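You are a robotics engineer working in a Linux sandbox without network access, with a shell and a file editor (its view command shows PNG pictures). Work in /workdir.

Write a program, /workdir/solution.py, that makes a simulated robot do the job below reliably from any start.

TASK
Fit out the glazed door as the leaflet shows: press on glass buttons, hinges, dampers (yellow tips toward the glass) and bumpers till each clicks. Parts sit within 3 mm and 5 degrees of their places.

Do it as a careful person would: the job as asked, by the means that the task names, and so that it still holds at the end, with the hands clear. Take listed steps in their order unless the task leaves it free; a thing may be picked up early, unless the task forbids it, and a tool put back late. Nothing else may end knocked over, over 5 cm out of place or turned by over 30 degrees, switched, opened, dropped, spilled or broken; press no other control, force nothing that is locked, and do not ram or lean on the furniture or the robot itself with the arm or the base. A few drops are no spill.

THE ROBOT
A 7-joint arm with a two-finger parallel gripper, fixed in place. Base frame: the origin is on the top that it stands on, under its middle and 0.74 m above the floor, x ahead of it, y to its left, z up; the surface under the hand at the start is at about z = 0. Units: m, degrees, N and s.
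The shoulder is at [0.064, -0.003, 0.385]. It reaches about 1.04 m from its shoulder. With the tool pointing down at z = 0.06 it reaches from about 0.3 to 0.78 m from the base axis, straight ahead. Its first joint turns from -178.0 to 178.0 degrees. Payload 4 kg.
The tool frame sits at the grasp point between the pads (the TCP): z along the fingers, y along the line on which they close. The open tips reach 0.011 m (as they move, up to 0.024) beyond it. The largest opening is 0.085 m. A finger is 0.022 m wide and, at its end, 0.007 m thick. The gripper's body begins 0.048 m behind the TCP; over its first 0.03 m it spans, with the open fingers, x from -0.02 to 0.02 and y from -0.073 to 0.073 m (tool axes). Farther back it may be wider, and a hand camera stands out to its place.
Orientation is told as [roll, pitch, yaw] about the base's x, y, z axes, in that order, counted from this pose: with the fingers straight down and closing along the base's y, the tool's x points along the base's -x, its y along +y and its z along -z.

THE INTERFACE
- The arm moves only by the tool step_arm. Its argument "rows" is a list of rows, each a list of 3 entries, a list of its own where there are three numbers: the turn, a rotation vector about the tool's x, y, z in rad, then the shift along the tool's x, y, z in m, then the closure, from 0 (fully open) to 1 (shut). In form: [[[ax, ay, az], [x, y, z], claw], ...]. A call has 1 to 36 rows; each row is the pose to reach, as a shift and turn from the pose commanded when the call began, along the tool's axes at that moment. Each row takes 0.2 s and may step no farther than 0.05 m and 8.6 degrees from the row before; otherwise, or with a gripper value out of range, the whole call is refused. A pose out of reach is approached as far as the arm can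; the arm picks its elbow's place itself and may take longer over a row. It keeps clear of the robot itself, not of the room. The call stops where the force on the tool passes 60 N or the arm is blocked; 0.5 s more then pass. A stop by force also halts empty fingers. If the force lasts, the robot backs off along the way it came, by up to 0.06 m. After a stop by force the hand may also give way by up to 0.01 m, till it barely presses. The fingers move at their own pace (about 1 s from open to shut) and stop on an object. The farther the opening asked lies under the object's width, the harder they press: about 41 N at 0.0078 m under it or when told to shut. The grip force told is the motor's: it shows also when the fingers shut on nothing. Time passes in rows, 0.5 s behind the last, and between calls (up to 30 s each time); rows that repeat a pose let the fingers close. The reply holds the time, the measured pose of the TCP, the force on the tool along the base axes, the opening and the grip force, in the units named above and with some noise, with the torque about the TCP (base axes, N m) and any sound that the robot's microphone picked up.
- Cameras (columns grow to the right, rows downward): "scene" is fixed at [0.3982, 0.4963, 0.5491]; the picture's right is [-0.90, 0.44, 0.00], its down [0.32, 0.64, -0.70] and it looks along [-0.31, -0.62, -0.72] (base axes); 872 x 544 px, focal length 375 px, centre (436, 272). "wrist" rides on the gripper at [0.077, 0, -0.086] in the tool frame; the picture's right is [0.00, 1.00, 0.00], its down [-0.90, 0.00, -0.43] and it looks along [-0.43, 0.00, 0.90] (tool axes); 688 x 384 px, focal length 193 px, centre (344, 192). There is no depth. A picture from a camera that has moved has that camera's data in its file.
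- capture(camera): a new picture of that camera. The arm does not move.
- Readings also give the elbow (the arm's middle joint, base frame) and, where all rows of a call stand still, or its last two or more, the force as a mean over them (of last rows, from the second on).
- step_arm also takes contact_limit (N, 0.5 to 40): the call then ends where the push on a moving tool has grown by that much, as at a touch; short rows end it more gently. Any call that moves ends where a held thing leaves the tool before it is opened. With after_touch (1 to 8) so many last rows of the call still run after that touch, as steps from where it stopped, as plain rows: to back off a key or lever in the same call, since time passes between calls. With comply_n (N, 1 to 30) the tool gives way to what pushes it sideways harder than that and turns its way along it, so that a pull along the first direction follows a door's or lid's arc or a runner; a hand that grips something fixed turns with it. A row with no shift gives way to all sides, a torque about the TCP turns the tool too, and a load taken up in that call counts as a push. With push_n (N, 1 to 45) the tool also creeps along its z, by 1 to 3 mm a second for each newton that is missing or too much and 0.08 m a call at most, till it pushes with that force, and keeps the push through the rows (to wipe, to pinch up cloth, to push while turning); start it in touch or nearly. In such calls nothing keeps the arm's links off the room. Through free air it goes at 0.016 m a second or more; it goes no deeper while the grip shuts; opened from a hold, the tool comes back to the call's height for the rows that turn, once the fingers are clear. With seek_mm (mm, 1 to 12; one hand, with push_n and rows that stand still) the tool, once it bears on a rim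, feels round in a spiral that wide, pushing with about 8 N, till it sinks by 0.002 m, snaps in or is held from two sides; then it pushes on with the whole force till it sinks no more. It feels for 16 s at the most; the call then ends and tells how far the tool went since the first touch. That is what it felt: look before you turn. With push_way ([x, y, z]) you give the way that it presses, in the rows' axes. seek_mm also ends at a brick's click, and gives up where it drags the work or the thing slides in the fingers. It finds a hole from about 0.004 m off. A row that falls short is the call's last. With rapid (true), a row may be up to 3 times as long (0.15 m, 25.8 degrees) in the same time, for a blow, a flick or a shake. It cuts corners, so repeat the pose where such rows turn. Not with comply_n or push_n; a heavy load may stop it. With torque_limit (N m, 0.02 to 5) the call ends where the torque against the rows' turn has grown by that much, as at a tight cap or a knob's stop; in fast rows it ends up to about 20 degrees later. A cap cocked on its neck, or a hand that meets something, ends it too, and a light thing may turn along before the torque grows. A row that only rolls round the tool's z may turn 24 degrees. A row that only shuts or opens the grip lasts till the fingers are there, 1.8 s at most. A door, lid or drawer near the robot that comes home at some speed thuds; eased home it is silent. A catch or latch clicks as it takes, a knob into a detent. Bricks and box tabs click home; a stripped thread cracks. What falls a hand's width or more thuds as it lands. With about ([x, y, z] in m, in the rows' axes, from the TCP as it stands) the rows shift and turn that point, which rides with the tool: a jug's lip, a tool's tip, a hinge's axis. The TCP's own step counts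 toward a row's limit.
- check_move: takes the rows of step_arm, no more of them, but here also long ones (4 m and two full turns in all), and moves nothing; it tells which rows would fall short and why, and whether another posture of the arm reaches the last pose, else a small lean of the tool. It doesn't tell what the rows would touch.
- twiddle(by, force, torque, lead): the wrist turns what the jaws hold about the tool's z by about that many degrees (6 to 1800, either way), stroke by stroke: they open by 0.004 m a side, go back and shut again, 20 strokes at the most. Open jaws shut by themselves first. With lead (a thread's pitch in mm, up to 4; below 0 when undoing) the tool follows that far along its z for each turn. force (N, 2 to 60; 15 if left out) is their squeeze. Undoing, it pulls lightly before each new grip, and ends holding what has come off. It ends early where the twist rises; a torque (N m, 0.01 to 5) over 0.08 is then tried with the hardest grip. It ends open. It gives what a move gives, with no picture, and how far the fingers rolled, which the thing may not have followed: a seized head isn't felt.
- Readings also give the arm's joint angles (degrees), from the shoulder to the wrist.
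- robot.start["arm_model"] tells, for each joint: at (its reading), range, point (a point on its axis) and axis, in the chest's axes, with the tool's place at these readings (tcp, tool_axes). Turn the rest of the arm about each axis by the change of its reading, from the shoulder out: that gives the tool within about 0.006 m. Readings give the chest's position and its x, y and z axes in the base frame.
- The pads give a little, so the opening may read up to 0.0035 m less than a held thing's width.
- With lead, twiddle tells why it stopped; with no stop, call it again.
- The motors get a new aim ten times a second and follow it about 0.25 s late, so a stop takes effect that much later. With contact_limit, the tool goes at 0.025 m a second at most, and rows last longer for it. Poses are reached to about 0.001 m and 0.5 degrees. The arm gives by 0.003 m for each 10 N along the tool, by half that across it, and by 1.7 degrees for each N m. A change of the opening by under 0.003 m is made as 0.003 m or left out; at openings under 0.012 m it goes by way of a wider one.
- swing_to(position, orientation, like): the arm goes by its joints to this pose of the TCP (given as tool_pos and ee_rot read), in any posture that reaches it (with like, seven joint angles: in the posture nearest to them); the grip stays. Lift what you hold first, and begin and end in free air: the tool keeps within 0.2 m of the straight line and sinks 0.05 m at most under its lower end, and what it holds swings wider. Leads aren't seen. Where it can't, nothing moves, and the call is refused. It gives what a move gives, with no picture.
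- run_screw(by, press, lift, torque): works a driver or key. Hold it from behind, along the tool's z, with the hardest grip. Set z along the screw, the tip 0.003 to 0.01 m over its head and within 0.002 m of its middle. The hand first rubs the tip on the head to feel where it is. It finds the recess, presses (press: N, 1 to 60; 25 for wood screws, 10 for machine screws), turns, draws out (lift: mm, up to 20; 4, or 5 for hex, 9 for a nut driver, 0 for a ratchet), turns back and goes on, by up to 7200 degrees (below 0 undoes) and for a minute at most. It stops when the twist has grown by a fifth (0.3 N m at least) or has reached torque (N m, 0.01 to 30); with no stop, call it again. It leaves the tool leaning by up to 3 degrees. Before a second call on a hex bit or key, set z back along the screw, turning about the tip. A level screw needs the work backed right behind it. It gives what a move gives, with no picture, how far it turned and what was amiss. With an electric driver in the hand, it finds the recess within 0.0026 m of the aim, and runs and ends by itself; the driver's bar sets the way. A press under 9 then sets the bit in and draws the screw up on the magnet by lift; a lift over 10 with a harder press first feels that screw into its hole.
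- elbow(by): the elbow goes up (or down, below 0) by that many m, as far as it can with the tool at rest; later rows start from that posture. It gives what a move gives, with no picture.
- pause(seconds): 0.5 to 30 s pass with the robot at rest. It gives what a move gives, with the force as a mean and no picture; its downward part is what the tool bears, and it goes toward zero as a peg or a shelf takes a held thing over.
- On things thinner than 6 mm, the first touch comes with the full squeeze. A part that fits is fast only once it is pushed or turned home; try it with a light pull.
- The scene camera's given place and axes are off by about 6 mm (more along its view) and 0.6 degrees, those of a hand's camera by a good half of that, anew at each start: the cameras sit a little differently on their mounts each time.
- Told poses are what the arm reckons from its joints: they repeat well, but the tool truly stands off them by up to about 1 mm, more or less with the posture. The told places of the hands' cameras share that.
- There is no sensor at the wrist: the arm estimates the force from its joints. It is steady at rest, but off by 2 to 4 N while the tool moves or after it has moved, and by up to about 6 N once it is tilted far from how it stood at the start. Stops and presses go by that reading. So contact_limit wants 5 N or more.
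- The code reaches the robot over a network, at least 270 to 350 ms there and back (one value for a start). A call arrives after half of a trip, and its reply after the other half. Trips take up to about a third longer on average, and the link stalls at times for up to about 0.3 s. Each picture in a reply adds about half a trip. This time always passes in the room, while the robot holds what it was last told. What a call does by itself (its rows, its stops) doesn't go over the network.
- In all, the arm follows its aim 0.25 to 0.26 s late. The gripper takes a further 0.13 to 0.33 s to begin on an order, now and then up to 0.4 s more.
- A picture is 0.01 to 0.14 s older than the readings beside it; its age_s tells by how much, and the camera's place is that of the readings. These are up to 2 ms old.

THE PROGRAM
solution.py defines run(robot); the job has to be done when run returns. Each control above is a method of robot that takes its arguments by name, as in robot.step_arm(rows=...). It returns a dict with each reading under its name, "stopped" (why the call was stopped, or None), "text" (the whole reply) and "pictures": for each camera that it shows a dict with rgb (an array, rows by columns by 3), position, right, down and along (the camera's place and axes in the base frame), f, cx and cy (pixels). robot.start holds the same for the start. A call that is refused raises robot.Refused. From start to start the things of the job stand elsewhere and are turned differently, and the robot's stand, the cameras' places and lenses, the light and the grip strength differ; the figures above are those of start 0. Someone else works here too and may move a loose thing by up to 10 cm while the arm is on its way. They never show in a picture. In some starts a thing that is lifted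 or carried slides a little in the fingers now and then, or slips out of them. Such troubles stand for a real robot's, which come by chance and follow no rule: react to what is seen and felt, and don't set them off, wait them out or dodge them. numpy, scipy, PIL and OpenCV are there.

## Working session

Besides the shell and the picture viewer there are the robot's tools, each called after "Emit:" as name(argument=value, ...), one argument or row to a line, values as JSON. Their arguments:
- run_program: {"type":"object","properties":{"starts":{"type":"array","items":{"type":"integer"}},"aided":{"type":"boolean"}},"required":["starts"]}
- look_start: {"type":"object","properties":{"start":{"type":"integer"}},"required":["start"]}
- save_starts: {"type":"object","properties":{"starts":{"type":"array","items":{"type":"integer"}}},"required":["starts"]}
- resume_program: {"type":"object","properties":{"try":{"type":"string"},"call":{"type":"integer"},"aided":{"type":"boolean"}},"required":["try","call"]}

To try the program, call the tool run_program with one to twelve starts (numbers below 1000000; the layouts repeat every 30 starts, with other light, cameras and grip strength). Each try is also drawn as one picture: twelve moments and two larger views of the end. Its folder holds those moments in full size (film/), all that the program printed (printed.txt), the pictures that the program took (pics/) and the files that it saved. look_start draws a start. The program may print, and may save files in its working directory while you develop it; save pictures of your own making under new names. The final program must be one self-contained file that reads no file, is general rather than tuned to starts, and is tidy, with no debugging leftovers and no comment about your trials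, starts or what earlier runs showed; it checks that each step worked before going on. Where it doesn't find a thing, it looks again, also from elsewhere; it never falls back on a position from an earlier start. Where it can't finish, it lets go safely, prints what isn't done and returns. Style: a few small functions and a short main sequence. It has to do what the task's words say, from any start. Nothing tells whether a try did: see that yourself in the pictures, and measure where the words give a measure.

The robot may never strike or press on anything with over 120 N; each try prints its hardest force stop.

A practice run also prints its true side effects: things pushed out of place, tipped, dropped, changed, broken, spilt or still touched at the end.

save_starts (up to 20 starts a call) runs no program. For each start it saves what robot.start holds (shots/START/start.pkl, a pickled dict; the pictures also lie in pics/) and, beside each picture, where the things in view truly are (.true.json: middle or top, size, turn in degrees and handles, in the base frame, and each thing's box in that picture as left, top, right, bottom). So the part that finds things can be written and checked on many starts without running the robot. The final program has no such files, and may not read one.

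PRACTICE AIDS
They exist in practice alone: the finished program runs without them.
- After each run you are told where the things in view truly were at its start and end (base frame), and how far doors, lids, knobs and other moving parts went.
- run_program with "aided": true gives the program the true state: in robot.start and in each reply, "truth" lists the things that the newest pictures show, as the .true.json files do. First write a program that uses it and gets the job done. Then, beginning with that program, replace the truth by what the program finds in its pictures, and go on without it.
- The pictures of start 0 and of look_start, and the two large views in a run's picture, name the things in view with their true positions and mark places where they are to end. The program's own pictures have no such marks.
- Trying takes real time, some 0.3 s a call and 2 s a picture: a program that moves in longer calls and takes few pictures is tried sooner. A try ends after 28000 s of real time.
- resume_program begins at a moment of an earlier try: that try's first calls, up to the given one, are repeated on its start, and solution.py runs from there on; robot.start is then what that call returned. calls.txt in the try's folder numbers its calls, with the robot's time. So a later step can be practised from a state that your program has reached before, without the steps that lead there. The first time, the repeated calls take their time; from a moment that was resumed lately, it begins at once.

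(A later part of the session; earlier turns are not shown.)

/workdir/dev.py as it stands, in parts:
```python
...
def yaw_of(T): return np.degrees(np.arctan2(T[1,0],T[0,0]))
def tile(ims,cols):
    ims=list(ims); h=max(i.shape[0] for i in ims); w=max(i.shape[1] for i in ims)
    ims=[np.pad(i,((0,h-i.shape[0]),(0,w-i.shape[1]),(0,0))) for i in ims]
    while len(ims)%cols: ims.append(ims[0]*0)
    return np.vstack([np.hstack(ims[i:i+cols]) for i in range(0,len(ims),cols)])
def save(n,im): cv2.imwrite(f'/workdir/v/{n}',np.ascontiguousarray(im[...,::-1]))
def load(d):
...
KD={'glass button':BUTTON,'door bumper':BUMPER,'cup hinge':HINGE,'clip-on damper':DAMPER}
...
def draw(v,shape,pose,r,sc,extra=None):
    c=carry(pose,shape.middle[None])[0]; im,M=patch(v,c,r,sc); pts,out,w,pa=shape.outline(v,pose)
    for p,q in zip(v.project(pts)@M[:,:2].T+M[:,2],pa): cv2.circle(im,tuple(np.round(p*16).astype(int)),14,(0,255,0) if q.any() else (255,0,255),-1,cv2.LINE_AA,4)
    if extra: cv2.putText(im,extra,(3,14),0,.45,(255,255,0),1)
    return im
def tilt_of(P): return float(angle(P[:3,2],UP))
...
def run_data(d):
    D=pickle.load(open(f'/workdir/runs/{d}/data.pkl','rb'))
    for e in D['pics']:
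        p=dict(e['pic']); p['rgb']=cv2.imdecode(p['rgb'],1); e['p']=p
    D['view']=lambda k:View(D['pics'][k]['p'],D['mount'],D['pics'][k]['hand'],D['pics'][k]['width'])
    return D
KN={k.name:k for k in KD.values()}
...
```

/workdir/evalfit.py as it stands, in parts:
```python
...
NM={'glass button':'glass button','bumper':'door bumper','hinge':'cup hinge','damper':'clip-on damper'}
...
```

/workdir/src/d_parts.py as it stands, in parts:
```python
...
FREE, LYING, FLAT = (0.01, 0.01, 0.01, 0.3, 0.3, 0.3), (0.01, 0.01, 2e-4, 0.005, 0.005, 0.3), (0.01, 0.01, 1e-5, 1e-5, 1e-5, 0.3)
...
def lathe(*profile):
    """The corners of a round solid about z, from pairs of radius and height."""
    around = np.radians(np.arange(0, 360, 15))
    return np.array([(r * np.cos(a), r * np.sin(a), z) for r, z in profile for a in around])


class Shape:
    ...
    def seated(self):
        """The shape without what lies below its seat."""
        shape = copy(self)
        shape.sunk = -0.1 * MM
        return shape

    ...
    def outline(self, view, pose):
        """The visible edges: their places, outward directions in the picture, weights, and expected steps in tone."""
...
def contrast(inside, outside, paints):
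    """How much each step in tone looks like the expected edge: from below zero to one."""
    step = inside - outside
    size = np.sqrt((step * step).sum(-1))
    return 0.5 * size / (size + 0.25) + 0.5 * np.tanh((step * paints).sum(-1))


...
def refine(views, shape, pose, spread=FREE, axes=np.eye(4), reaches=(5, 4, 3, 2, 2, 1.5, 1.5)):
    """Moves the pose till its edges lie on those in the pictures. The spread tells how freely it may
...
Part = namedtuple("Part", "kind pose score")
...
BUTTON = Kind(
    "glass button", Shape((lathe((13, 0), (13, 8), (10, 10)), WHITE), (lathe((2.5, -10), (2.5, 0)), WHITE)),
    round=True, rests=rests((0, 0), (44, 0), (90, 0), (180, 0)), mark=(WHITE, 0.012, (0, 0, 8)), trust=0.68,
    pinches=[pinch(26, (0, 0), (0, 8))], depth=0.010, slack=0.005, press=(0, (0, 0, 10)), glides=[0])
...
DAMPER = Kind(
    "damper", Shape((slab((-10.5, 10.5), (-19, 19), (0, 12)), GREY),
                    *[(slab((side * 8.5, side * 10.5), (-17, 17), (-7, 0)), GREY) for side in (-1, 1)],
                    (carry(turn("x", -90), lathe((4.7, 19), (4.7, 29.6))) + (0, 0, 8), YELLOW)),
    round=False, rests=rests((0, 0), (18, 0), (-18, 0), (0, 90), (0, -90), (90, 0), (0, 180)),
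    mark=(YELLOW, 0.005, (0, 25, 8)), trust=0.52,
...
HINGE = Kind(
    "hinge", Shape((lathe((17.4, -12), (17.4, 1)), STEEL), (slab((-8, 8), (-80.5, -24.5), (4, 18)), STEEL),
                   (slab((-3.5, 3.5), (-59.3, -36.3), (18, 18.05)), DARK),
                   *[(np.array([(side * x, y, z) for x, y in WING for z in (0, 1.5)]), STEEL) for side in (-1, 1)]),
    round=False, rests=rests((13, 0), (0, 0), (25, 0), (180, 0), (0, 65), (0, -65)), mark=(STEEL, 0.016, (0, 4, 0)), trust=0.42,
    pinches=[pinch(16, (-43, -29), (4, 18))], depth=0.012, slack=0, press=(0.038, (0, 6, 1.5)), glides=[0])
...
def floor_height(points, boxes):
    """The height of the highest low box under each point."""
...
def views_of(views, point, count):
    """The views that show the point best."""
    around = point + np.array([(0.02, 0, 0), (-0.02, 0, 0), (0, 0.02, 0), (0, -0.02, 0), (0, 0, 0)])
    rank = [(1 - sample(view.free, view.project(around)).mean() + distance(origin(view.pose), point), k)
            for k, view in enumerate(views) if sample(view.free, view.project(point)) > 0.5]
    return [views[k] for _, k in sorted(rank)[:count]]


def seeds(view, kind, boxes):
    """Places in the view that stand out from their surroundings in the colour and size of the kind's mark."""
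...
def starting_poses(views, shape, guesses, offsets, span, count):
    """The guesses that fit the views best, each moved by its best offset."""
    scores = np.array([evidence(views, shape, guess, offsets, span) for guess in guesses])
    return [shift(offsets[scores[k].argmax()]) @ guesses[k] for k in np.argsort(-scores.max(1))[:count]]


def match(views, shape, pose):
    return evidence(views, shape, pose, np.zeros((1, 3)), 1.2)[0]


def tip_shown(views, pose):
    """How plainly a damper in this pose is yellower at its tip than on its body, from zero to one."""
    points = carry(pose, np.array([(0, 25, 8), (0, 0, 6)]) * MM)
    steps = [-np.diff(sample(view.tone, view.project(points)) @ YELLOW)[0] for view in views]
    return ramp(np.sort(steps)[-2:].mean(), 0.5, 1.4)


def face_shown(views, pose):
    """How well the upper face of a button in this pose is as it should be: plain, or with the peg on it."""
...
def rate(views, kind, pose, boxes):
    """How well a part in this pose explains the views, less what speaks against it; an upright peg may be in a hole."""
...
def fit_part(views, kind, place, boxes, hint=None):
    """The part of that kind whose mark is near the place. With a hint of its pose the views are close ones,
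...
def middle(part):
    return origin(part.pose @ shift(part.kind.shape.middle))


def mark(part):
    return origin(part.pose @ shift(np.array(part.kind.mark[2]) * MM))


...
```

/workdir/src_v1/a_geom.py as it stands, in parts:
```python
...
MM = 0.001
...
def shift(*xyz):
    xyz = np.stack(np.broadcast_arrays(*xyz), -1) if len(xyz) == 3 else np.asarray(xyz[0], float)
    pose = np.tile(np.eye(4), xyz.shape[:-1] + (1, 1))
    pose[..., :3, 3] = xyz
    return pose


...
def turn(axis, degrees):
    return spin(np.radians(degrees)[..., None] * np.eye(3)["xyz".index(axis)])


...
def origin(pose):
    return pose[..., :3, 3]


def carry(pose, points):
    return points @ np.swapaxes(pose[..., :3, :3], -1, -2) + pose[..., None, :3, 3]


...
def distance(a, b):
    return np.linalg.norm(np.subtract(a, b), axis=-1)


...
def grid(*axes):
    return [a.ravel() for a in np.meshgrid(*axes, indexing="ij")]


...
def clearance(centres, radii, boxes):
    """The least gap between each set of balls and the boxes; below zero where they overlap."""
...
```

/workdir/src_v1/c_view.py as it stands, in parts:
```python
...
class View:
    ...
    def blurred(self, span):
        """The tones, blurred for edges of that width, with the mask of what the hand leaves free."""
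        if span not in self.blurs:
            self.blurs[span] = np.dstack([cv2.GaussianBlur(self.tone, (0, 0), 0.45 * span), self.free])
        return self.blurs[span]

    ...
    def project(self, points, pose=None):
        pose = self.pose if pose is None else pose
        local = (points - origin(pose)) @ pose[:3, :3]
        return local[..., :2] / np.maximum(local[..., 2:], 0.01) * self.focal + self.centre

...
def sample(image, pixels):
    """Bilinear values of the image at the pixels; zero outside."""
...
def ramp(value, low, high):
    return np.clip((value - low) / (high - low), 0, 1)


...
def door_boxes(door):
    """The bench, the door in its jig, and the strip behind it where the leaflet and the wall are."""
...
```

```bash
cd /workdir && for s in 7 8; do echo "=== $s"; cut -c1-150 runs/026_start$s/log.txt | grep -v "TEST DROP\|survey\|plan seat inf"; done
```

```text
=== 7
[48 c23 r26] door [ 0.359 -0.001  0.033] -89.93 [-0.001  0.003 -0.001  0.001  0.004 -0.007]
[217 c116 r99] seen hinge [0.249 0.422 0.01 ] tilt 13 score 0.56 err [-0.4  0.7 -0.8] true tilt 13 yaw -78.0
[217 c116 r99]   plan seat 1.9 room 0.005 leans 12 25 grip [ -0.  -39.2   5.9]
[260 c136 r112]   fell 0.004 [0.276, -0.031, 0.045] tilt 13
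[269 c143 r118] seen hinge [ 0.276 -0.031  0.044] tilt 13 score 0.3 err [-0.3 -0.4 -0.8] true tilt 13 yaw -40.0
[269 c143 r118]   plan seat 2.9 room 0.005 leans 15 25 grip [ -0.  -39.2   5.9]
[310 c163 r132]   fell 0.004 [0.312, -0.06, 0.045] tilt 13
[320 c170 r138] seen hinge [ 0.312 -0.06   0.044] tilt 13 score 0.35 err [-0.3 -0.4 -0.8] true tilt 13 yaw -96.0
[320 c170 r139]   plan seat 1.9 room 0.005 leans 12 25 grip [ -0.  -39.2   5.9]
[359 c190 r153]   fell 0.027 [0.291, 0.359, 0.023] tilt 180
[368 c197 r160] seen hinge [0.291 0.359 0.022] tilt 180 score 0.58 err [ 0.3  0.3 -1. ] true tilt 180 yaw 145.0
[380 c204 r166] seen hinge [0.189 0.28  0.022] tilt 0 score 0.52 err [-0.4  0.3 -1.1] true tilt 0 yaw -82.0
[380 c204 r167]   plan seat 1.9 room 0.005 leans 25 25 grip [  0.  -37.6   5.7]
[422 c225 r181]   fell 0.005 [0.261, -0.057, 0.045] tilt 13
[431 c232 r188] seen hinge [ 0.261 -0.058  0.044] tilt 13 score 0.35 err [-0.3 -1.5 -0.9] true tilt 13 yaw -67.0
[431 c232 r189]   plan seat 2.7 room 0.005 leans 22 35 grip [ -0.  -40.4   7.4]
[477 c253 r202]   fell 0.01 [0.275, 0.059, 0.045] tilt 13
[486 c260 r208] seen hinge [0.275 0.059 0.044] tilt 13 score 0.34 err [ 0.3 -0.3 -0.9] true tilt 13 yaw -47.0
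[486 c260 r209]   plan seat 2.5 room 0.005 leans 17 30 grip [ -0.  -39.4   6.6]
[522 c277 r220]   fell 0.007 [0.403, 0.094, 0.045] tilt 13
[532 c284 r226] seen hinge [0.403 0.094 0.044] tilt 13 score 0.4 err [ 0.2  0.5 -0.9] true tilt 13 yaw -44.0
[546 c291 r232] seen bumper [ 0.283 -0.464  0.006] tilt 90 score 0.65 err [-0.2 -0.8 -1.1] true tilt 90 yaw 151.0
[546 c291 r233]   plan seat 5.5 room 0.005 leans 15 75 grip [-0.  -3.   8.4]
[594 c316 r249]   fell 0.005 [0.284, -0.15, 0.043] tilt 0
[603 c323 r253] seen bumper [ 0.283 -0.15   0.042] tilt 0 score 0.7 err [-1.  -0.5 -0.9] true tilt 0 yaw -99.0
[603 c323 r256]   plan seat 1.7 room 0.005 leans 10 10 grip [-0.  -8.6  1.5]
[638 c343 r268]   fell 0.02 [0.41, -0.022, 0.043] tilt 134
[647 c350 r272] seen bumper [ 0.409 -0.024  0.04 ] tilt 71 score 0.58 err [-1.  -1.6 -3.4] true tilt 134 yaw -43.0
[647 c350 r272] WRONG FIT
[662 c358 r277] seen bumper [ 0.069 -0.236  0.006] tilt 91 score 0.62 err [-1.3 -0.5 -1.1] true tilt 90 yaw 106.0
[662 c358 r279]   plan seat 5.6 room 0.005 leans 16 75 grip [-0.  -2.9 10. ]
[714 c384 r298]   fell 0.016 [0.417, 0.158, 0.04] tilt 71
[723 c391 r303] seen bumper [0.416 0.158 0.039] tilt 71 score 0.72 err [-0.8 -0.3 -0.5] true tilt 71 yaw 71.0
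[723 c391 r336]   plan table tilt 40 w 0.014 7.8 room 0.0025 leans 61 50 grip [-0.  -6.6  1.8]
[809 c419 r362]   fell 0.022 [0.244, 0.107, 0.029] tilt 102
[819 c426 r367] seen bumper [0.243 0.107 0.038] tilt 77 score 0.42 err [-1.2  0.3  8.6] true tilt 102 yaw -14.0
[819 c426 r367] WRONG FIT
[830 c433 r372] seen damper [0.394 0.298 0.009] tilt 0 score 0.65 err [-0.4 -0.4 -1. ] true tilt 0 yaw 157.0
[830 c433 r373]   plan seat 2.5 room 0.005 leans 30 30 grip [ 0.  -3.7 -0.5]
[876 c458 r389]   fell 0.107 [0.475, -0.325, 0.011] tilt 90
[886 c465 r394] seen damper [ 0.467 -0.331  0.009] tilt 0 score 0.3 err [-8.  -6.5 -1.9] true tilt 90 yaw 141.0
[886 c465 r394] WRONG FIT
[904 c476 r402] seen damper [0.398 0.408 0.009] tilt 0 score 0.66 err [-1.2 -0.2 -1.4] true tilt 0 yaw 18.0
[904 c476 r402]   plan seat 1.7 room 0.005 leans 25 25 grip [ 0.  -3.2 -0.8]
[933 c491 r412]   fell 0.017 [0.415, 0.178, 0.045] tilt 90
[942 c498 r417] seen damper [0.405 0.172 0.044] tilt 5 score 0.16 err [-9.6 -5.6 -1.1] true tilt 90 yaw 103.0
[942 c498 r417] WRONG FIT
[957 c508 r423] seen glass button [ 0.491 -0.279  0.009] tilt 0 score 0.89 err [-1.   0.  -1.1] true tilt 0 yaw 123.0
[957 c508 r423]   plan seat 0.7 room 0.005 leans 0 0 grip [ 0.   0.  -0.5]
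[988 c525 r432]   fell 0.001 [0.338, -0.139, 0.044] tilt 0
[999 c532 r437] seen glass button [ 0.337 -0.139  0.043] tilt 0 score 0.75 err [-0.6 -0.4 -1.2] true tilt 0 yaw 164.0
[999 c532 r438]   plan seat 1.1 room 0.005 leans 5 5 grip [ 0.  -0.3  0. ]
[1028 c550 r447]   fell 0.193 [0.236, -0.11, 0.029] tilt 43
[1038 c557 r452] seen glass button [ 0.239 -0.11   0.043] tilt 180 score 0.4 err [ 3.3  0.1 13.9] true tilt 43 yaw -37.0
[1038 c557 r452] WRONG FIT
[1049 c564 r457] seen glass button [ 0.412 -0.396  0.009] tilt 0 score 0.87 err [-0.8 -0.4 -1. ] true tilt 0 yaw -117.0
[1049 c564 r457]   plan seat 0.7 room 0.005 leans 0 0 grip [ 0.   0.  -0.5]
[1082 c583 r468]   fell 0.001 [0.401, -0.127, 0.044] tilt 0
[1091 c590 r473] seen glass button [ 0.401 -0.127  0.043] tilt 0 score 0.68 err [-0.2 -0.2 -1.2] true tilt 0 yaw -171.0
[1091 c590 r473]   plan seat 0.9 room 0.005 leans 0 0 grip [ 0.   0.  -0.5]
[1121 c607 r483]   fell 0.001 [0.273, -0.151, 0.044] tilt 0
[1131 c614 r488] seen glass button [ 0.272 -0.152  0.043] tilt 0 score 0.75 err [-1.1 -0.8 -1.1] true tilt 0 yaw -151.0
[1131 c614 r492]   plan seat 1.5 room 0.005 leans 15 15 grip [0.  9.  2.3]
[1164 c630 r503]   fell 0.009 [0.431, -0.146, 0.044] tilt 0
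[1174 c637 r508] seen glass button [ 0.43  -0.146  0.043] tilt 0 score 0.73 err [-0.7 -0.3 -1.1] true tilt 0 yaw -161.0
=== 8
[42 c22 r25] door [0.396 0.113 0.033] -44.99 [-0.002  0.001  0.002 -0.003  0.002  0.   ]
[182 c95 r85] seen hinge [0.265 0.472 0.01 ] tilt 14 score 0.59 err [ 1.2 -0.7 -0.6] true tilt 13 yaw -135.0
[182 c95 r85]   plan seat 1.3 room 0.005 leans 1 15 grip [  0.  -37.8   4.2]
[228 c118 r101]   fell 0.002 [0.361, 0.03, 0.045] tilt 13
[239 c125 r107] seen hinge [0.362 0.03  0.045] tilt 13 score 0.39 err [ 0.9 -0.5 -0. ] true tilt 13 yaw -114.0
[239 c125 r108]   plan seat 2.1 room 0.005 leans 12 25 grip [ -0.  -39.2   5.9]
[263 c137 r116]     step_arm heard None stopped stopped in row 4: the held thing left the tool; the commanded pose is now the measured one w 0.0
[265 c137 r116]   ! pick the part has left the fingers
[265 c137 r116] chance drop
[281 c146 r123] seen hinge [0.022 0.46  0.01 ] tilt 13 score 0.55 err [ 0.9 -0.4 -0.8] true tilt 13 yaw -121.0
[281 c146 r123]   plan seat 1.7 room 0.005 leans 3 10 grip [  0.  -37.4   3.1]
[297 c155 r129]     swing_to heard None stopped the held thing left the tool; the commanded pose is now the measured one w 0.0
[299 c155 r129] chance drop
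[320 c168 r138] seen bumper [ 0.649 -0.229  0.006] tilt 90 score 0.56 err [ 0.3  0.1 -0.9] true tilt 90 yaw 180.0
[320 c168 r139]   plan seat 6.1 room 0.005 leans 15 75 grip [-0.  -2.5  8.5]
[365 c191 r157]   fell 0.091 [0.132, 0.379, 0.014] tilt 71
[380 c199 r163] seen bumper [0.133 0.379 0.014] tilt 71 score 0.59 err [ 0.7 -0.1 -0.4] true tilt 71 yaw -54.0
[380 c199 r167]   plan seat 4.7 room 0.005 leans 1 70 grip [-0.  -4.9  9.2]
[433 c225 r187]   fell 0.014 [0.504, -0.031, 0.04] tilt 71
[442 c232 r192] seen bumper [ 0.505 -0.031  0.04 ] tilt 71 score 0.64 err [ 0.8 -0.1  0.5] true tilt 71 yaw 69.0
[442 c232 r196]   plan seat 3.7 room 0.005 leans 16 55 grip [-0.  -5.1  7.7]
[484 c251 r209]   fell 0.035 [0.316, 0.061, 0.041] tilt 90
[494 c258 r214] seen bumper [0.316 0.061 0.041] tilt 90 score 0.64 err [ 0.3 -0.  -0.1] true tilt 90 yaw 100.0
[505 c265 r219] seen bumper [ 0.42  -0.219  0.006] tilt 90 score 0.56 err [ 1.  -0.1 -1. ] true tilt 90 yaw 30.0
[505 c265 r221]   plan seat 7.0 room 0.005 leans 15 75 grip [-0.  -2.5  8.5]
[531 c280 r229]     swing_to heard None stopped the held thing left the tool; the commanded pose is now the measured one w 0.0
[534 c280 r229] chance drop
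[552 c291 r237] seen damper [0.238 0.282 0.009] tilt 0 score 0.64 err [ 0.1  0.2 -1.1] true tilt 0 yaw -31.0
[552 c291 r246]   plan table tilt 0 w 0.049 1.1 room 0.0025 leans 10 0 grip [-3.8  5.3  2. ]
[594 c311 r257]   fell 0.07 [0.492, 0.188, 0.044] tilt 180
[604 c318 r262] seen damper [0.483 0.184 0.044] tilt 180 score 0.24 err [-8.7 -4.2 -0.3] true tilt 180 yaw 111.0
[604 c318 r262] WRONG FIT
[620 c328 r269] seen damper [0.07  0.303 0.017] tilt 0 score 0.57 err [-0.3 -0.6 -1.1] true tilt 0 yaw 110.0
[620 c328 r269]   plan seat 2.3 room 0.005 leans 10 0 grip [ 0. -0. -1.]
[657 c348 r281]   fell 0.011 [0.326, 0.146, 0.044] tilt 0
[668 c355 r287] seen damper [0.326 0.146 0.044] tilt 0 score 0.44 err [ 0.1 -0.3 -0.4] true tilt 0 yaw 72.0
[668 c355 r288]   plan seat 2.2 room 0.005 leans 0 0 grip [ 0. -0. -1.]
[703 c374 r299]   fell 0.002 [0.381, 0.155, 0.044] tilt 0
[712 c381 r304] seen damper [0.381 0.155 0.044] tilt 0 score 0.41 err [ 0.4 -0.1 -0.3] true tilt 0 yaw 61.0
[712 c381 r305]   plan seat 1.8 room 0.005 leans 5 5 grip [ 0.   0.6 -0.5]
[732 c392 r312] trouble no clear way for the arm
[744 c400 r318] seen glass button [ 0.646 -0.012  0.009] tilt 0 score 0.85 err [ 0.7 -0.3 -0.9] true tilt 0 yaw 13.0
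[744 c400 r318]   plan seat 0.3 room 0.005 leans 0 0 grip [ 0.   0.  -0.5]
[777 c418 r330]   fell 0.115 [0.427, 0.123, 0.042] tilt 43
[786 c425 r334] seen glass button [0.427 0.123 0.043] tilt 44 score 0.39 err [-0.  -0.1  0.9] true tilt 43 yaw -13.0
[786 c425 r339]   plan seat 2.7 room 0.005 leans 12 50 grip [-0.  -6.2  6.7]
[823 c443 r350]   fell 0.097 [0.125, 0.201, 0.013] tilt 90
[834 c450 r356] seen glass button [0.125 0.2   0.012] tilt 90 score 0.76 err [ 0.1 -0.8 -0.9] true tilt 90 yaw 78.0
[834 c450 r358]   plan seat 6.2 room 0.005 leans 20 70 grip [-0.  -4.7  9.5]
[884 c476 r374]   fell 0.008 [0.356, -0.066, 0.025] tilt 90
[894 c483 r378] seen glass button [ 0.357 -0.066  0.027] tilt 90 score 0.58 err [ 1.1 -0.5  1.7] true tilt 90 yaw 47.0
[906 c492 r382] seen glass button [ 0.485 -0.253  0.009] tilt 0 score 0.82 err [ 0.7 -0.6 -0.9] true tilt 0 yaw -39.0
[906 c492 r383]   plan seat 0.3 room 0.005 leans 0 0 grip [ 0.   0.  -0.5]
[944 c514 r394]   fell 0.055 [0.149, 0.189, 0.013] tilt 90
[954 c521 r399] seen glass button [0.15  0.189 0.012] tilt 90 score 0.67 err [ 0.9 -0.5 -0.8] true tilt 90 yaw -115.0
[954 c521 r458]   plan table tilt 40 w 0.026000000000000002 3.6 room 0 leans 18 60 grip [-0.  -2.8  5.3]
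[1013 c538 r474]   fell 0.371 [0.429, -0.338, 0.013] tilt 90
[1024 c545 r479] seen glass button [ 0.43  -0.338  0.012] tilt 90 score 0.64 err [ 0.7 -0.1 -1. ] true tilt 90 yaw -54.0
[1024 c545 r537] NO PLAN
```

```bash
cd /workdir && cat > cands.py <<'E'
from dev import *
# builds candidate poses for every close look: cand/<run>.pkl
from evalfit import NM
def all_fits(views,kind,place,boxes,reach):
    shape, yaws = kind.shape, turn("z", np.arange(0, 360, 30 if kind.round else 15))
    turned = [rest[None] if kind.round and abs(rest[2, 2]) > 0.99 else yaws @ rest for rest in kind.rests]
    floors = floor_height(place + np.stack(grid(*[(-0.015, 0, 0.015)] * 2, [0]), -1), boxes)
    heights = np.unique(np.r_[floors, max(floors.max() - kind.depth * kind.round, floors.min())].round(3)); starts=[]
    for h in heights:
      offsets = np.stack(grid(*[np.linspace(-reach, reach, 5)] * 2, [h]), -1)
      for guesses in turned:
        guesses = shift(place) @ guesses @ shift(-shape.middle)
        guesses[:, 2, 3] -= carry(guesses, shape.corners)[..., 2].min(1)
        starts += starting_poses(views, shape, guesses, offsets, 3, 2)
    P=[refine(views, shape, pose, LYING) for pose in starts]; P.sort(key=lambda p:-match(views,shape,p))
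    return [(p,0) for p in P]+[(refine(views,shape,p),1) for p in P[:6]]
if __name__=='__main__':
  os.makedirs('cand',exist_ok=True)
  for d in sys.argv[1:]:
    D=run_data(d); sv=[e for e in D['ev'] if e['what']=='survey'][0]; out=[]; done=[]
    for e in D['ev']:
        if e['what']!='seen': continue
        k=KN[e['kind']]; views=[D['view'](n) for n in e['pics']]; boxes=e.get('boxes') or door_boxes(D['door'])+sv['boards']
        c=origin(views[2].hand@shift(-.015,0,.055)); ALL=[t for n in e['pics'] for t in D['pics'][n]['truth'] or []]
        T=[t for t in ALL if t['name']==NM[k.name] and distance(t['centre'][:2],c[:2])<.04]
        t=min(T,key=lambda t:distance(t['centre'],c)) if T else None
        place=np.array(t['centre']) if t else middle(Part(k,e['pose'],0))
        if any(kk is k and distance(place,p)<.004 for kk,p in done): continue
        done.append((k,place))
        out.append(dict(run=d,t=e['t'],kind=k.name,pics=e['pics'],boxes=boxes,truth=t,fits=all_fits(views,k,place,boxes,.004 if t else .007)))
        if len(out)%2: continue
        parts=[np.array(t['centre']) for t in ALL if t['name'] in KD]
        for kk in KN.values():   # the strongest false seed of every kind near the middle of the picture
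            S=[(s,p) for s,p in seeds(views[2],kk,boxes) if distance(p[:2],c[:2])<.13 and all(distance(p[:2],t['centre'][:2])>{'hinge':.08,'damper':.045}.get(kk.name,.025) for t in ALL if t['name']==NM[kk.name]) and all(distance(p,q)>.01 for k2,q in done if k2 is kk)]
            if S:
                p=max(S,key=lambda s:s[0])[1]; done.append((kk,p)); V=views_of(views,p,3)
                if len(V)==3:
                    f=fit_part(V,kk,p,boxes); out.append(dict(run=d,t=e['t'],kind=kk.name,pics=e['pics'],boxes=boxes,truth=None,fits=[(f.pose,0),(refine(V,kk.shape,f.pose),1)]))
    pickle.dump(out,open(f'cand/{d}.pkl','wb')); print(d,len(out),flush=True)
E
export OMP_NUM_THREADS=1; (python cands.py 026_start2 026_start3 025_start1 024_start4 > o1.txt 2>&1 &); time python cands.py 026_start7 026_start8 025_start9 024_start9 > o2.txt 2>&1; cat o1.txt o2.txt
```

```text
026_start2 75
026_start3 47
025_start1 53
024_start4 27
026_start7 75
026_start8 53
025_start9 109
024_start9 30
real	3m25.694s
user	3m22.128s
sys	0m1.118s
```

```bash
cd /workdir && cat > prof.py <<'E'
from dev import *
# caches edge profiles of all candidates
OFF=np.array([-3.6,-2.4,-1.2,0,1.2,2.4,3.6]); C=[]
for f in sorted(glob.glob('cand/*.pkl')):
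    L=pickle.load(open(f,'rb')); D=run_data(L[0]['run'])
    for c in L:
        k=KN[c['kind']]; views=[D['view'](n) for n in c['pics']]; t=c['truth']; F=[]
        for pose,free in c['fits']:
            V=[]
            for v in views:
                p,o,w,pa=k.shape.outline(v,pose); px=v.project(p); tone=v.blurred(1.2); tg=o[:,::-1]*(1,-1)
                V.append(dict(n=sample(tone,px+OFF[:,None,None]*o).astype(np.float16),t=sample(tone,px+np.array([-1.2,1.2])[:,None,None]*tg).astype(np.float16),w=(w/w.sum()).astype(np.float32),paint=pa.astype(np.float16)))
            m=match(views,k.shape,pose); r=rate(views,k,pose,c['boxes'])
            shown = tip_shown(views, pose) if k is DAMPER else face_shown(views, pose) if k is BUTTON else 1
            lab='false'
            if t:
                err=middle(Part(k,pose,0))-t['centre']; dt=abs(tilt_of(pose)-t['tilt'])
                lab='good' if np.linalg.norm(err[:2])<.0025 and abs(err[2]+.0005)<.0025 and dt<9 else 'wrong' if np.linalg.norm(err)>.004 or dt>20 else 'so'
                if k in(HINGE,DAMPER) and t['tilt']<40 and lab!='wrong':
                    dy=abs((yaw_of(pose)-t['yaw']+180)%360-180); lab='wrong' if dy>20 else lab
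            inner=np.median(np.concatenate([sample(v.tone,v.project(carry(pose,np.array(k.mark[2])*MM+np.stack(grid(*[(-2*MM,0,2*MM)]*3),-1)))) for v in views]),0)
            F.append(dict(pose=pose,free=free,V=V,shown=shown,sunk=m*(.5+.5*shown)-r,lab=lab,inner=inner))
        C.append(dict(run=c['run'],t=c['t'],kind=c['kind'],truth=t,F=F,pics=c['pics']))
pickle.dump(C,open('prof.pkl','wb'))
E
cat > sc.py <<'E'
from dev import *
C=pickle.load(open('prof.pkl','rb'))
def ev(fn,V):
    tot=wt=0
    for v in V:
        n=v['n'].astype(np.float32); t=v['t'].astype(np.float32); seen=v['w']*(np.minimum(n[2,:,3],n[4,:,3])>.95)
        tot+=(seen*fn(n[...,:3],t[...,:3],v['paint'].astype(np.float32))).sum(); wt+=max(seen.sum(),.6)
    return tot/wt
def report(name,fn,post=None,verbose=0):
    R={}
    for c in C:
        S=[(post(c,f,ev(fn,f['V'])) if post else ev(fn,f['V'])*(.5+.5*f['shown']))-f['sunk']-.04*f['free'] for f in c['F']]; c['S']=S
        g=max([s for s,f in zip(S,c['F']) if f['lab']=='good'],default=None); w=max([s for s,f in zip(S,c['F']) if f['lab']=='wrong'],default=None)
        r=R.setdefault(c['kind'],dict(good=[],false=[],margin=[],none=[]))
        if c['truth'] is None: r['false'].append(max(S)); c['v']=max(S)
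        elif g is None: r['none'].append((c['run'],c['t'],c['truth']['tilt']))
        else:
            r['good'].append(g); c['v']=g
            if w is not None: r['margin'].append(g-w); c['m']=g-w
    print('==',name)
    for k,r in R.items():
        print(f"{k:13s} good {np.sort(r['good'])[:5].round(2)} {np.median(r['good']):.2f} false {np.sort(r['false'])[-5:].round(2)} {np.median(r['false']):.2f} margin {np.sort(r['margin'])[:5].round(2)} {np.median(r['margin']):.2f}",r['none'] if verbose else '')
nrm=lambda x:(x*x).sum(-1)
def orient(n,t,e):
    a,b=nrm(n[2]-n[4]),nrm(t[0]-t[1]); return (a-b)/(a+b+e*e)
def paint(n,p): return np.tanh(((n[2]-n[4])*p).sum(-1))
if __name__=='__main__':
    report('old',lambda n,t,p:contrast(n[2],n[4],p),verbose=1)
    for e in(.05,.1,.2): report(f'orient {e}',lambda n,t,p:orient(n,t,e))
    for e in(.1,.2): report(f'orient {e}+paint',lambda n,t,p:.75*orient(n,t,e)+.25*paint(n,p))
E
export OMP_NUM_THREADS=1; time python prof.py && time python sc.py
```

```text
== old
glass button  good [0.39 0.47 0.56 0.58 0.64] 0.77 false [0.45 0.45 0.48 0.48 0.48] 0.26 margin [0.06 0.08 0.09 0.11 0.12] 0.18 [('026_start7', 1037.7, 43)]
bumper        good [0.47 0.51 0.53 0.56 0.56] 0.62 false [0.49 0.49 0.5  0.51 0.52] 0.32 margin [-0.07  0.04  0.05  0.05  0.07] 0.15 [('026_start7', 647.4, 134), ('026_start7', 818.7, 102)]
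hinge         good [0.3  0.34 0.34 0.35 0.36] 0.49 false [0.26 0.27 0.27 0.28 0.48] 0.18 margin [0.05 0.07 0.08 0.08 0.09] 0.13 []
damper        good [0.39 0.4  0.43 0.43 0.43] 0.59 false [0.19 0.23 0.23 0.24 0.34] 0.12 margin [-0.03 -0.02  0.    0.03  0.04] 0.14 []
== orient 0.05
glass button  good [0.65 0.69 0.7  0.7  0.74] 0.93 false [0.4  0.41 0.41 0.42 0.58] 0.20 margin [0.09 0.1  0.11 0.14 0.14] 0.18 
bumper        good [0.53 0.54 0.55 0.55 0.58] 0.63 false [0.54 0.57 0.58 0.59 0.59] 0.16 margin [-0.03 -0.03  0.03  0.06  0.08] 0.15 
hinge         good [0.56 0.58 0.58 0.59 0.59] 0.64 false [0.28 0.31 0.33 0.42 0.58] 0.12 margin [0.15 0.16 0.16 0.16 0.16] 0.22 
damper        good [0.48 0.59 0.6  0.62 0.68] 0.74 false [0.2  0.21 0.23 0.23 0.25] 0.08 margin [-0.06 -0.    0.02  0.07  0.07] 0.12 
== orient 0.1
glass button  good [0.63 0.67 0.68 0.69 0.72] 0.92 false [0.36 0.38 0.38 0.38 0.54] 0.18 margin [0.1  0.12 0.13 0.15 0.16] 0.20 
bumper        good [0.53 0.53 0.53 0.54 0.57] 0.62 false [0.52 0.53 0.55 0.56 0.57] 0.15 margin [-0.03 -0.02  0.03  0.07  0.09] 0.15 
hinge         good [0.54 0.54 0.56 0.56 0.56] 0.61 false [0.25 0.27 0.29 0.39 0.56] 0.11 margin [0.16 0.16 0.16 0.16 0.17] 0.22 
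damper        good [0.45 0.56 0.56 0.56 0.64] 0.70 false [0.18 0.19 0.2  0.2  0.22] 0.07 margin [-0.05 -0.02  0.02  0.07  0.08] 0.12 
== orient 0.2
glass button  good [0.57 0.57 0.57 0.63 0.64] 0.87 false [0.3  0.32 0.32 0.33 0.49] 0.16 margin [0.11 0.13 0.14 0.16 0.16] 0.22 
bumper        good [0.49 0.51 0.51 0.52 0.52] 0.59 false [0.44 0.46 0.48 0.5  0.52] 0.14 margin [-0.04  0.01  0.04  0.09  0.1 ] 0.14 
hinge         good [0.45 0.47 0.49 0.5  0.51] 0.55 false [0.22 0.22 0.23 0.34 0.51] 0.09 margin [0.15 0.16 0.17 0.17 0.17] 0.22 
damper        good [0.39 0.44 0.46 0.47 0.51] 0.59 false [0.16 0.16 0.16 0.17 0.17] 0.05 margin [-0.04 -0.03  0.02  0.07  0.08] 0.13 
== orient 0.1+paint
glass button  good [0.6  0.63 0.64 0.65 0.66] 0.89 false [0.34 0.36 0.37 0.38 0.51] 0.18 margin [0.1  0.12 0.13 0.15 0.16] 0.21 
bumper        good [0.53 0.53 0.55 0.55 0.56] 0.60 false [0.47 0.47 0.49 0.51 0.54] 0.16 margin [-0.06  0.03  0.06  0.07  0.08] 0.18 
hinge         good [0.44 0.46 0.47 0.48 0.48] 0.53 false [0.21 0.22 0.26 0.33 0.52] 0.10 margin [0.13 0.14 0.15 0.16 0.16] 0.20 
damper        good [0.42 0.54 0.55 0.55 0.56] 0.65 false [0.15 0.15 0.16 0.16 0.16] 0.06 margin [-0.02 -0.01  0.01  0.07  0.09] 0.15 
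== orient 0.2+paint
glass button  good [0.5  0.53 0.56 0.59 0.63] 0.85 false [0.31 0.31 0.32 0.36 0.46] 0.16 margin [0.11 0.13 0.14 0.14 0.16] 0.22 
bumper        good [0.49 0.51 0.51 0.52 0.53] 0.58 false [0.41 0.42 0.45 0.48 0.49] 0.15 margin [-0.07  0.05  0.07  0.09  0.09] 0.18 
hinge         good [0.4  0.42 0.43 0.43 0.43] 0.48 false [0.18 0.2  0.22 0.29 0.48] 0.09 margin [0.13 0.14 0.15 0.15 0.16] 0.20 
damper        good [0.37 0.46 0.48 0.48 0.49] 0.57 false [0.13 0.13 0.13 0.14 0.15] 0.05 margin [-0.01 -0.    0.01  0.07  0.08] 0.15 
real	0m54.219s
user	0m52.034s
sys	0m1.935s

real	0m4.589s
user	0m4.400s
sys	0m0.156s
```

```bash
cd /workdir && cat > sc2.py <<'E'
from sc import *
report('o',lambda n,t,p:.85*orient(n,t,.1)+.15*paint(n,p))
DD={}
def pic(c,i,txt,k=0):
    D=DD.get(c['run']) or DD.setdefault(c['run'],run_data(c['run'])); r={'hinge':100,'damper':52}.get(c['kind'],36)
    return draw(D['view'](c['pics'][k]),KN[c['kind']].shape,c['F'][i]['pose'],r,110/r,txt)
ims=[]
for k,n in(('glass button',3),('bumper',7),('hinge',3),('damper',1)):
    for c in sorted([c for c in C if c['kind']==k and c['truth'] is None],key=lambda c:-c['v'])[:n]: ims.append(pic(c,int(np.argmax(c['S'])),f"F {c['run'][-1]} {c['t']:.0f} {c['v']:.2f}"))
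for c in sorted([c for c in C if 'm' in c],key=lambda c:c['m'])[:7]:
    for lab in('good','wrong'):
        i=max((i for i,f in enumerate(c['F']) if f['lab']==lab),key=lambda i:c['S'][i]); ims.append(pic(c,i,f"{lab} {c['run'][-1]} {c['t']:.0f} {c['S'][i]:.2f} {tilt_of(c['F'][i]['pose']):.0f}"))
for c in C:
    if c['truth'] and 'v' not in c:
        i=int(np.argmax(c['S'])); ims+=[pic(c,i,f"none {c['t']:.0f} {c['S'][i]:.2f} {tilt_of(c['F'][i]['pose']):.0f}",k) for k in(0,2)]
save('a.png',tile(ims,7))
for k in('bumper','damper','glass button'):
    for lab in('good','false'):
        X=np.array([f['inner'] for c in C if c['kind']==k for i,f in enumerate(c['F']) if f['lab']==lab and c['S'][i]==c.get('v') and c['v']>.3])
        if len(X): print(k,lab,len(X),'r-g',np.percentile(X[:,0]-X[:,1],[0,10,50,90,100]).round(2),'g-b',np.percentile(X[:,1]-X[:,2],[0,10,50,90,100]).round(2),'g',np.percentile(X[:,1],[0,10,50,90,100]).round(2))
E
python sc2.py
```

```text
== o
glass button  good [0.62 0.65 0.67 0.67 0.68] 0.90 false [0.35 0.37 0.37 0.37 0.52] 0.18 margin [0.1  0.12 0.13 0.15 0.16] 0.20 
bumper        good [0.54 0.54 0.55 0.55 0.55] 0.61 false [0.49 0.5  0.5  0.53 0.55] 0.15 margin [-0.05  0.01  0.05  0.08  0.09] 0.17 
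hinge         good [0.49 0.5  0.51 0.51 0.51] 0.56 false [0.23 0.23 0.27 0.35 0.53] 0.10 margin [0.14 0.15 0.15 0.17 0.17] 0.21 
damper        good [0.43 0.55 0.55 0.56 0.59] 0.67 false [0.16 0.16 0.16 0.18 0.18] 0.07 margin [-0.03 -0.01  0.02  0.09  0.09] 0.14 
bumper good 26 r-g [0.34 0.36 0.41 0.43 0.45] g-b [0.27 0.3  0.35 0.41 0.52] g [3.47 3.72 4.02 4.15 4.17]
bumper false 9 r-g [-0.01  0.13  0.18  0.33  0.55] g-b [0.05 0.28 0.94 1.11 1.16] g [3.48 4.02 5.02 5.13 5.17]
damper good 29 r-g [0.13 0.14 0.19 0.23 0.28] g-b [0.93 1.05 1.16 1.25 1.35] g [4.77 4.94 5.1  5.19 5.31]
glass button good 32 r-g [0.01 0.02 0.04 0.14 0.19] g-b [0.04 0.04 0.07 0.19 0.35] g [4.42 4.94 5.21 5.34 5.38]
glass button false 16 r-g [-0.28 -0.02  0.03  0.17  0.38] g-b [-0.45  0.    0.05  0.23  0.47] g [4.53 4.59 5.26 5.45 5.52]
```

View /workdir/v/a.png

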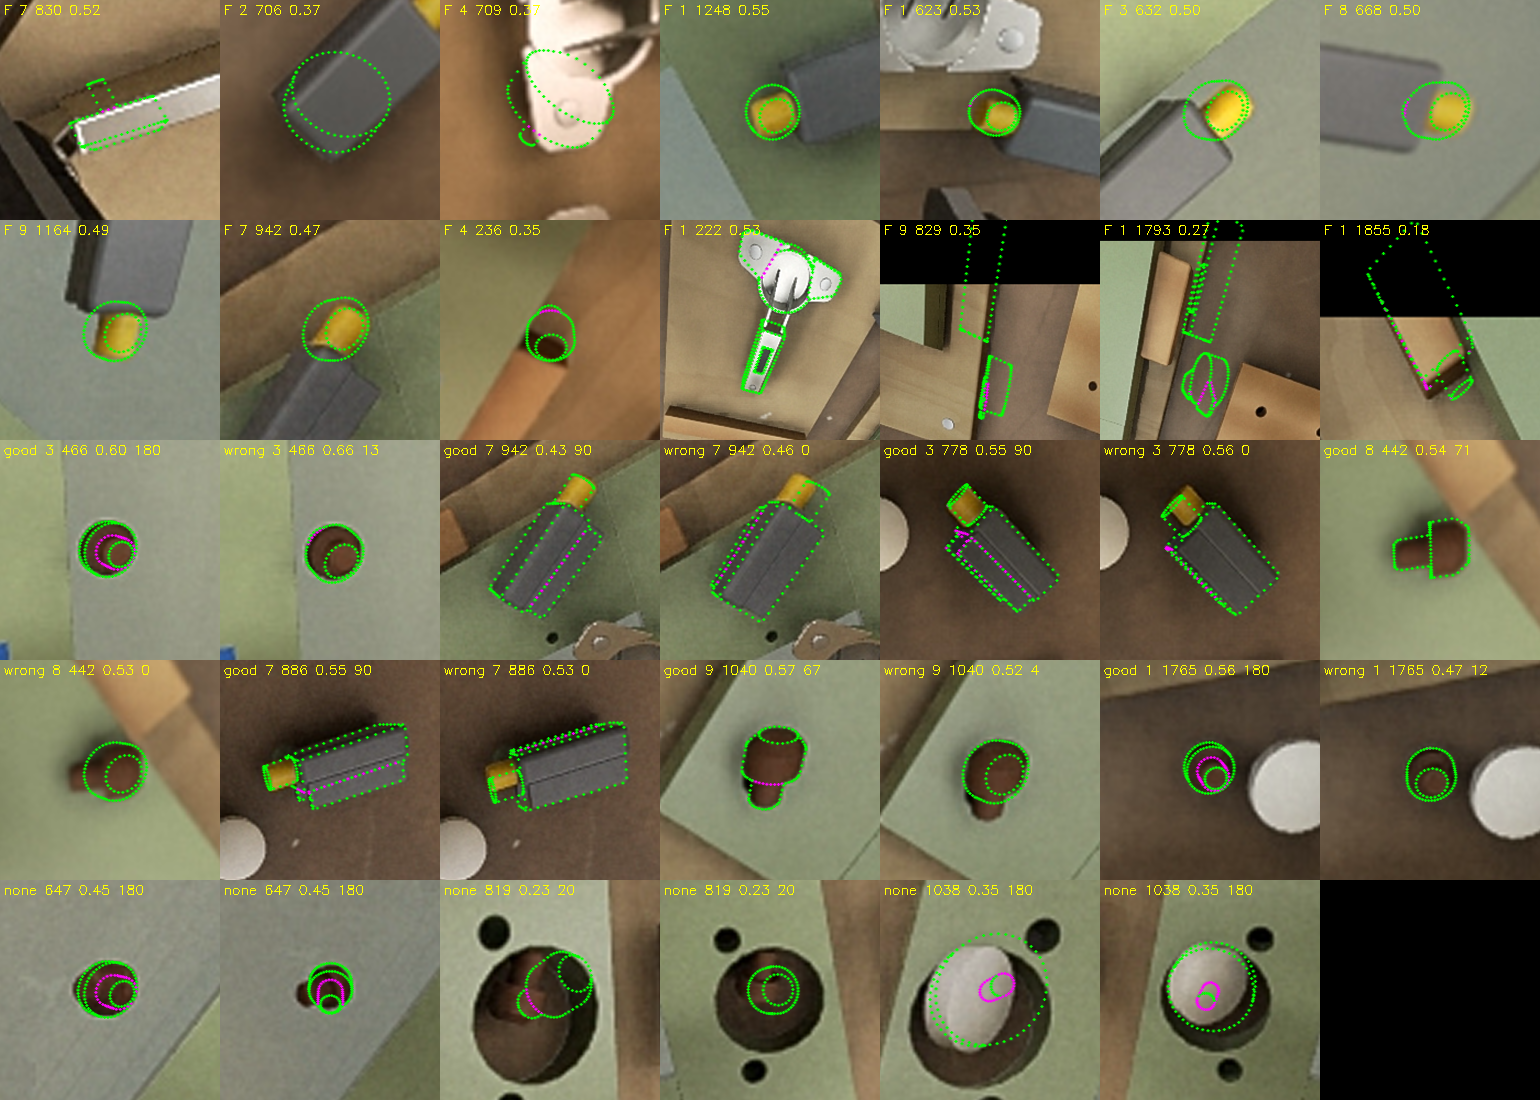

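```bash
cd /workdir && python - <<'E'
s=open('prof.py').read()
s=s.replace("OFF=np.array","""import inspect as _i
src=open('src/d_parts.py').read(); src=src[src.index('    def outline'):src.index('def contrast')]
import textwrap; exec(textwrap.dedent(src).replace('def outline','def outline2').replace('return carry(pose, points), outward, weights,','return carry(pose, points), outward, (np.linalg.norm(along, axis=1),shading[:,0],crease[:,0],alone,self.owners[shown]),'))
OFF=np.array""")
s=s.replace("p,o,w,pa=k.shape.outline(v,pose)","p,o,w,pa=outline2(k.shape.seated() if hole else k.shape,v,pose)").replace("w=(w/w.sum()).astype(np.float32)","w=w")
s=s.replace("            V=[]\n","            V=[]; hole=k.round and pose[2,2]>.97 and pose[2,3]>.012 and clearance(carry(pose,k.shape.corners),0,c['boxes'])<-.004\n")
s=s.replace("F.append(dict(pose=pose,","""pts=(carry(turn("x", -90), lathe((3.3, 21), (3.3, 28))) + (0, 0, 8) if k is DAMPER else lathe((5,1),(5,6),(2.5,-7)) if not hole else lathe((5,1),(5,6)))*MM
            col=np.array([sample(v.tone,v.project(carry(pose,pts))) for v in views])
            F.append(dict(hole=hole,col=col,pose=pose,""")
open('prof.py','w').write(s)
s=open('sc.py').read()
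s=s.replace("seen=v['w']*(","w=WF[0](*v['w']); seen=w/w.sum()*(").replace("def ev(fn,V):","WF=[lambda L,sh,cr,al,own:L*(.3+abs(sh))]\ndef ev(fn,V):")
open('sc.py','w').write(s)
E
export OMP_NUM_THREADS=1; python prof.py; cat > sc3.py <<'E'
from sc import *
def post(c,f,m):
    sh=f['shown']; rg,gb=f['col'][...,0]-f['col'][...,1],f['col'][...,1]-f['col'][...,2]
    if c['kind']=='damper': sh=ramp(gb,.4,.7).mean()
    if c['kind']=='bumper': sh=(ramp(gb,.9,.6)*ramp(rg,.05,.25)).mean()
    return m*(.5+.5*sh)-HP*f['hole']
fn=lambda n,t,p:.85*orient(n,t,.1)+.15*paint(n,p)
HP=.1
for name,w in dict(old=lambda L,sh,cr,al,own:L*(.3+abs(sh)),flat=lambda L,sh,cr,al,own:L,
   sil=lambda L,sh,cr,al,own:L*np.where(cr|~al,.5*abs(sh)+.05,1),
   sil2=lambda L,sh,cr,al,own:L*np.where(cr|~al,abs(sh)+.1,1),
   sil3=lambda L,sh,cr,al,own:L*(abs(sh)*.5+np.where(cr|~al,.05,.5)),
   ).items():
    WF[0]=w; report(name,fn,post)
E
python sc3.py
```

```text
== old
glass button  good [0.62 0.65 0.67 0.67 0.68] 0.90 false [0.35 0.37 0.37 0.37 0.52] 0.17 margin [0.1  0.12 0.13 0.15 0.16] 0.20 
bumper        good [0.54 0.54 0.55 0.55 0.55] 0.61 false [0.28 0.28 0.29 0.29 0.32] 0.12 margin [0.05 0.08 0.09 0.09 0.12] 0.20 
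hinge         good [0.49 0.5  0.51 0.51 0.51] 0.56 false [0.23 0.23 0.27 0.35 0.53] 0.10 margin [0.14 0.15 0.15 0.17 0.17] 0.21 
damper        good [0.41 0.49 0.52 0.56 0.59] 0.63 false [0.17 0.18 0.18 0.19 0.2 ] 0.06 margin [0.03 0.04 0.06 0.1  0.1 ] 0.19 
== flat
glass button  good [0.54 0.58 0.59 0.63 0.63] 0.86 false [0.32 0.34 0.34 0.35 0.41] 0.15 margin [0.07 0.09 0.11 0.12 0.12] 0.19 
bumper        good [0.56 0.57 0.59 0.6  0.61] 0.68 false [0.24 0.26 0.26 0.27 0.3 ] 0.10 margin [0.07 0.1  0.12 0.14 0.15] 0.25 
hinge         good [0.48 0.49 0.49 0.5  0.5 ] 0.54 false [0.2  0.21 0.26 0.32 0.55] 0.10 margin [0.12 0.13 0.13 0.13 0.15] 0.19 
damper        good [0.45 0.48 0.51 0.52 0.56] 0.60 false [0.15 0.16 0.16 0.16 0.17] 0.05 margin [0.07 0.07 0.09 0.1  0.12] 0.20 
== sil
glass button  good [0.58 0.59 0.63 0.65 0.67] 0.88 false [0.34 0.35 0.37 0.38 0.41] 0.14 margin [0.04 0.04 0.04 0.06 0.06] 0.14 
bumper        good [0.67 0.67 0.68 0.71 0.72] 0.77 false [0.25 0.26 0.27 0.27 0.28] 0.11 margin [0.06 0.08 0.11 0.12 0.15] 0.27 
hinge         good [0.49 0.49 0.49 0.5  0.5 ] 0.54 false [0.2  0.22 0.22 0.28 0.54] 0.10 margin [0.1  0.11 0.13 0.13 0.13] 0.18 
damper        good [0.48 0.52 0.54 0.58 0.58] 0.63 false [0.13 0.13 0.14 0.14 0.16] 0.05 margin [0.1  0.11 0.11 0.12 0.13] 0.22 
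== sil2
glass button  good [0.58 0.58 0.63 0.65 0.65] 0.86 false [0.34 0.34 0.35 0.36 0.42] 0.16 margin [0.06 0.07 0.09 0.09 0.09] 0.16 
bumper        good [0.6  0.62 0.63 0.65 0.66] 0.71 false [0.24 0.26 0.27 0.27 0.28] 0.11 margin [0.04 0.09 0.11 0.11 0.12] 0.24 
hinge         good [0.49 0.49 0.49 0.5  0.5 ] 0.54 false [0.21 0.22 0.25 0.31 0.55] 0.10 margin [0.12 0.12 0.13 0.13 0.14] 0.19 
damper        good [0.44 0.48 0.52 0.57 0.59] 0.63 false [0.15 0.15 0.15 0.17 0.18] 0.06 margin [0.05 0.08 0.11 0.11 0.12] 0.19 
== sil3
glass button  good [0.62 0.62 0.66 0.68 0.69] 0.89 false [0.36 0.37 0.37 0.38 0.47] 0.16 margin [0.06 0.06 0.08 0.08 0.09] 0.16 
bumper        good [0.63 0.64 0.65 0.68 0.69] 0.74 false [0.26 0.27 0.28 0.28 0.3 ] 0.12 margin [0.07 0.08 0.09 0.12 0.13] 0.26 
hinge         good [0.49 0.5  0.5  0.51 0.51] 0.55 false [0.22 0.23 0.24 0.31 0.52] 0.10 margin [0.12 0.14 0.14 0.15 0.15] 0.20 
damper        good [0.46 0.52 0.55 0.59 0.6 ] 0.65 false [0.12 0.14 0.14 0.16 0.17] 0.05 margin [0.09 0.09 0.1  0.11 0.12] 0.22 
```

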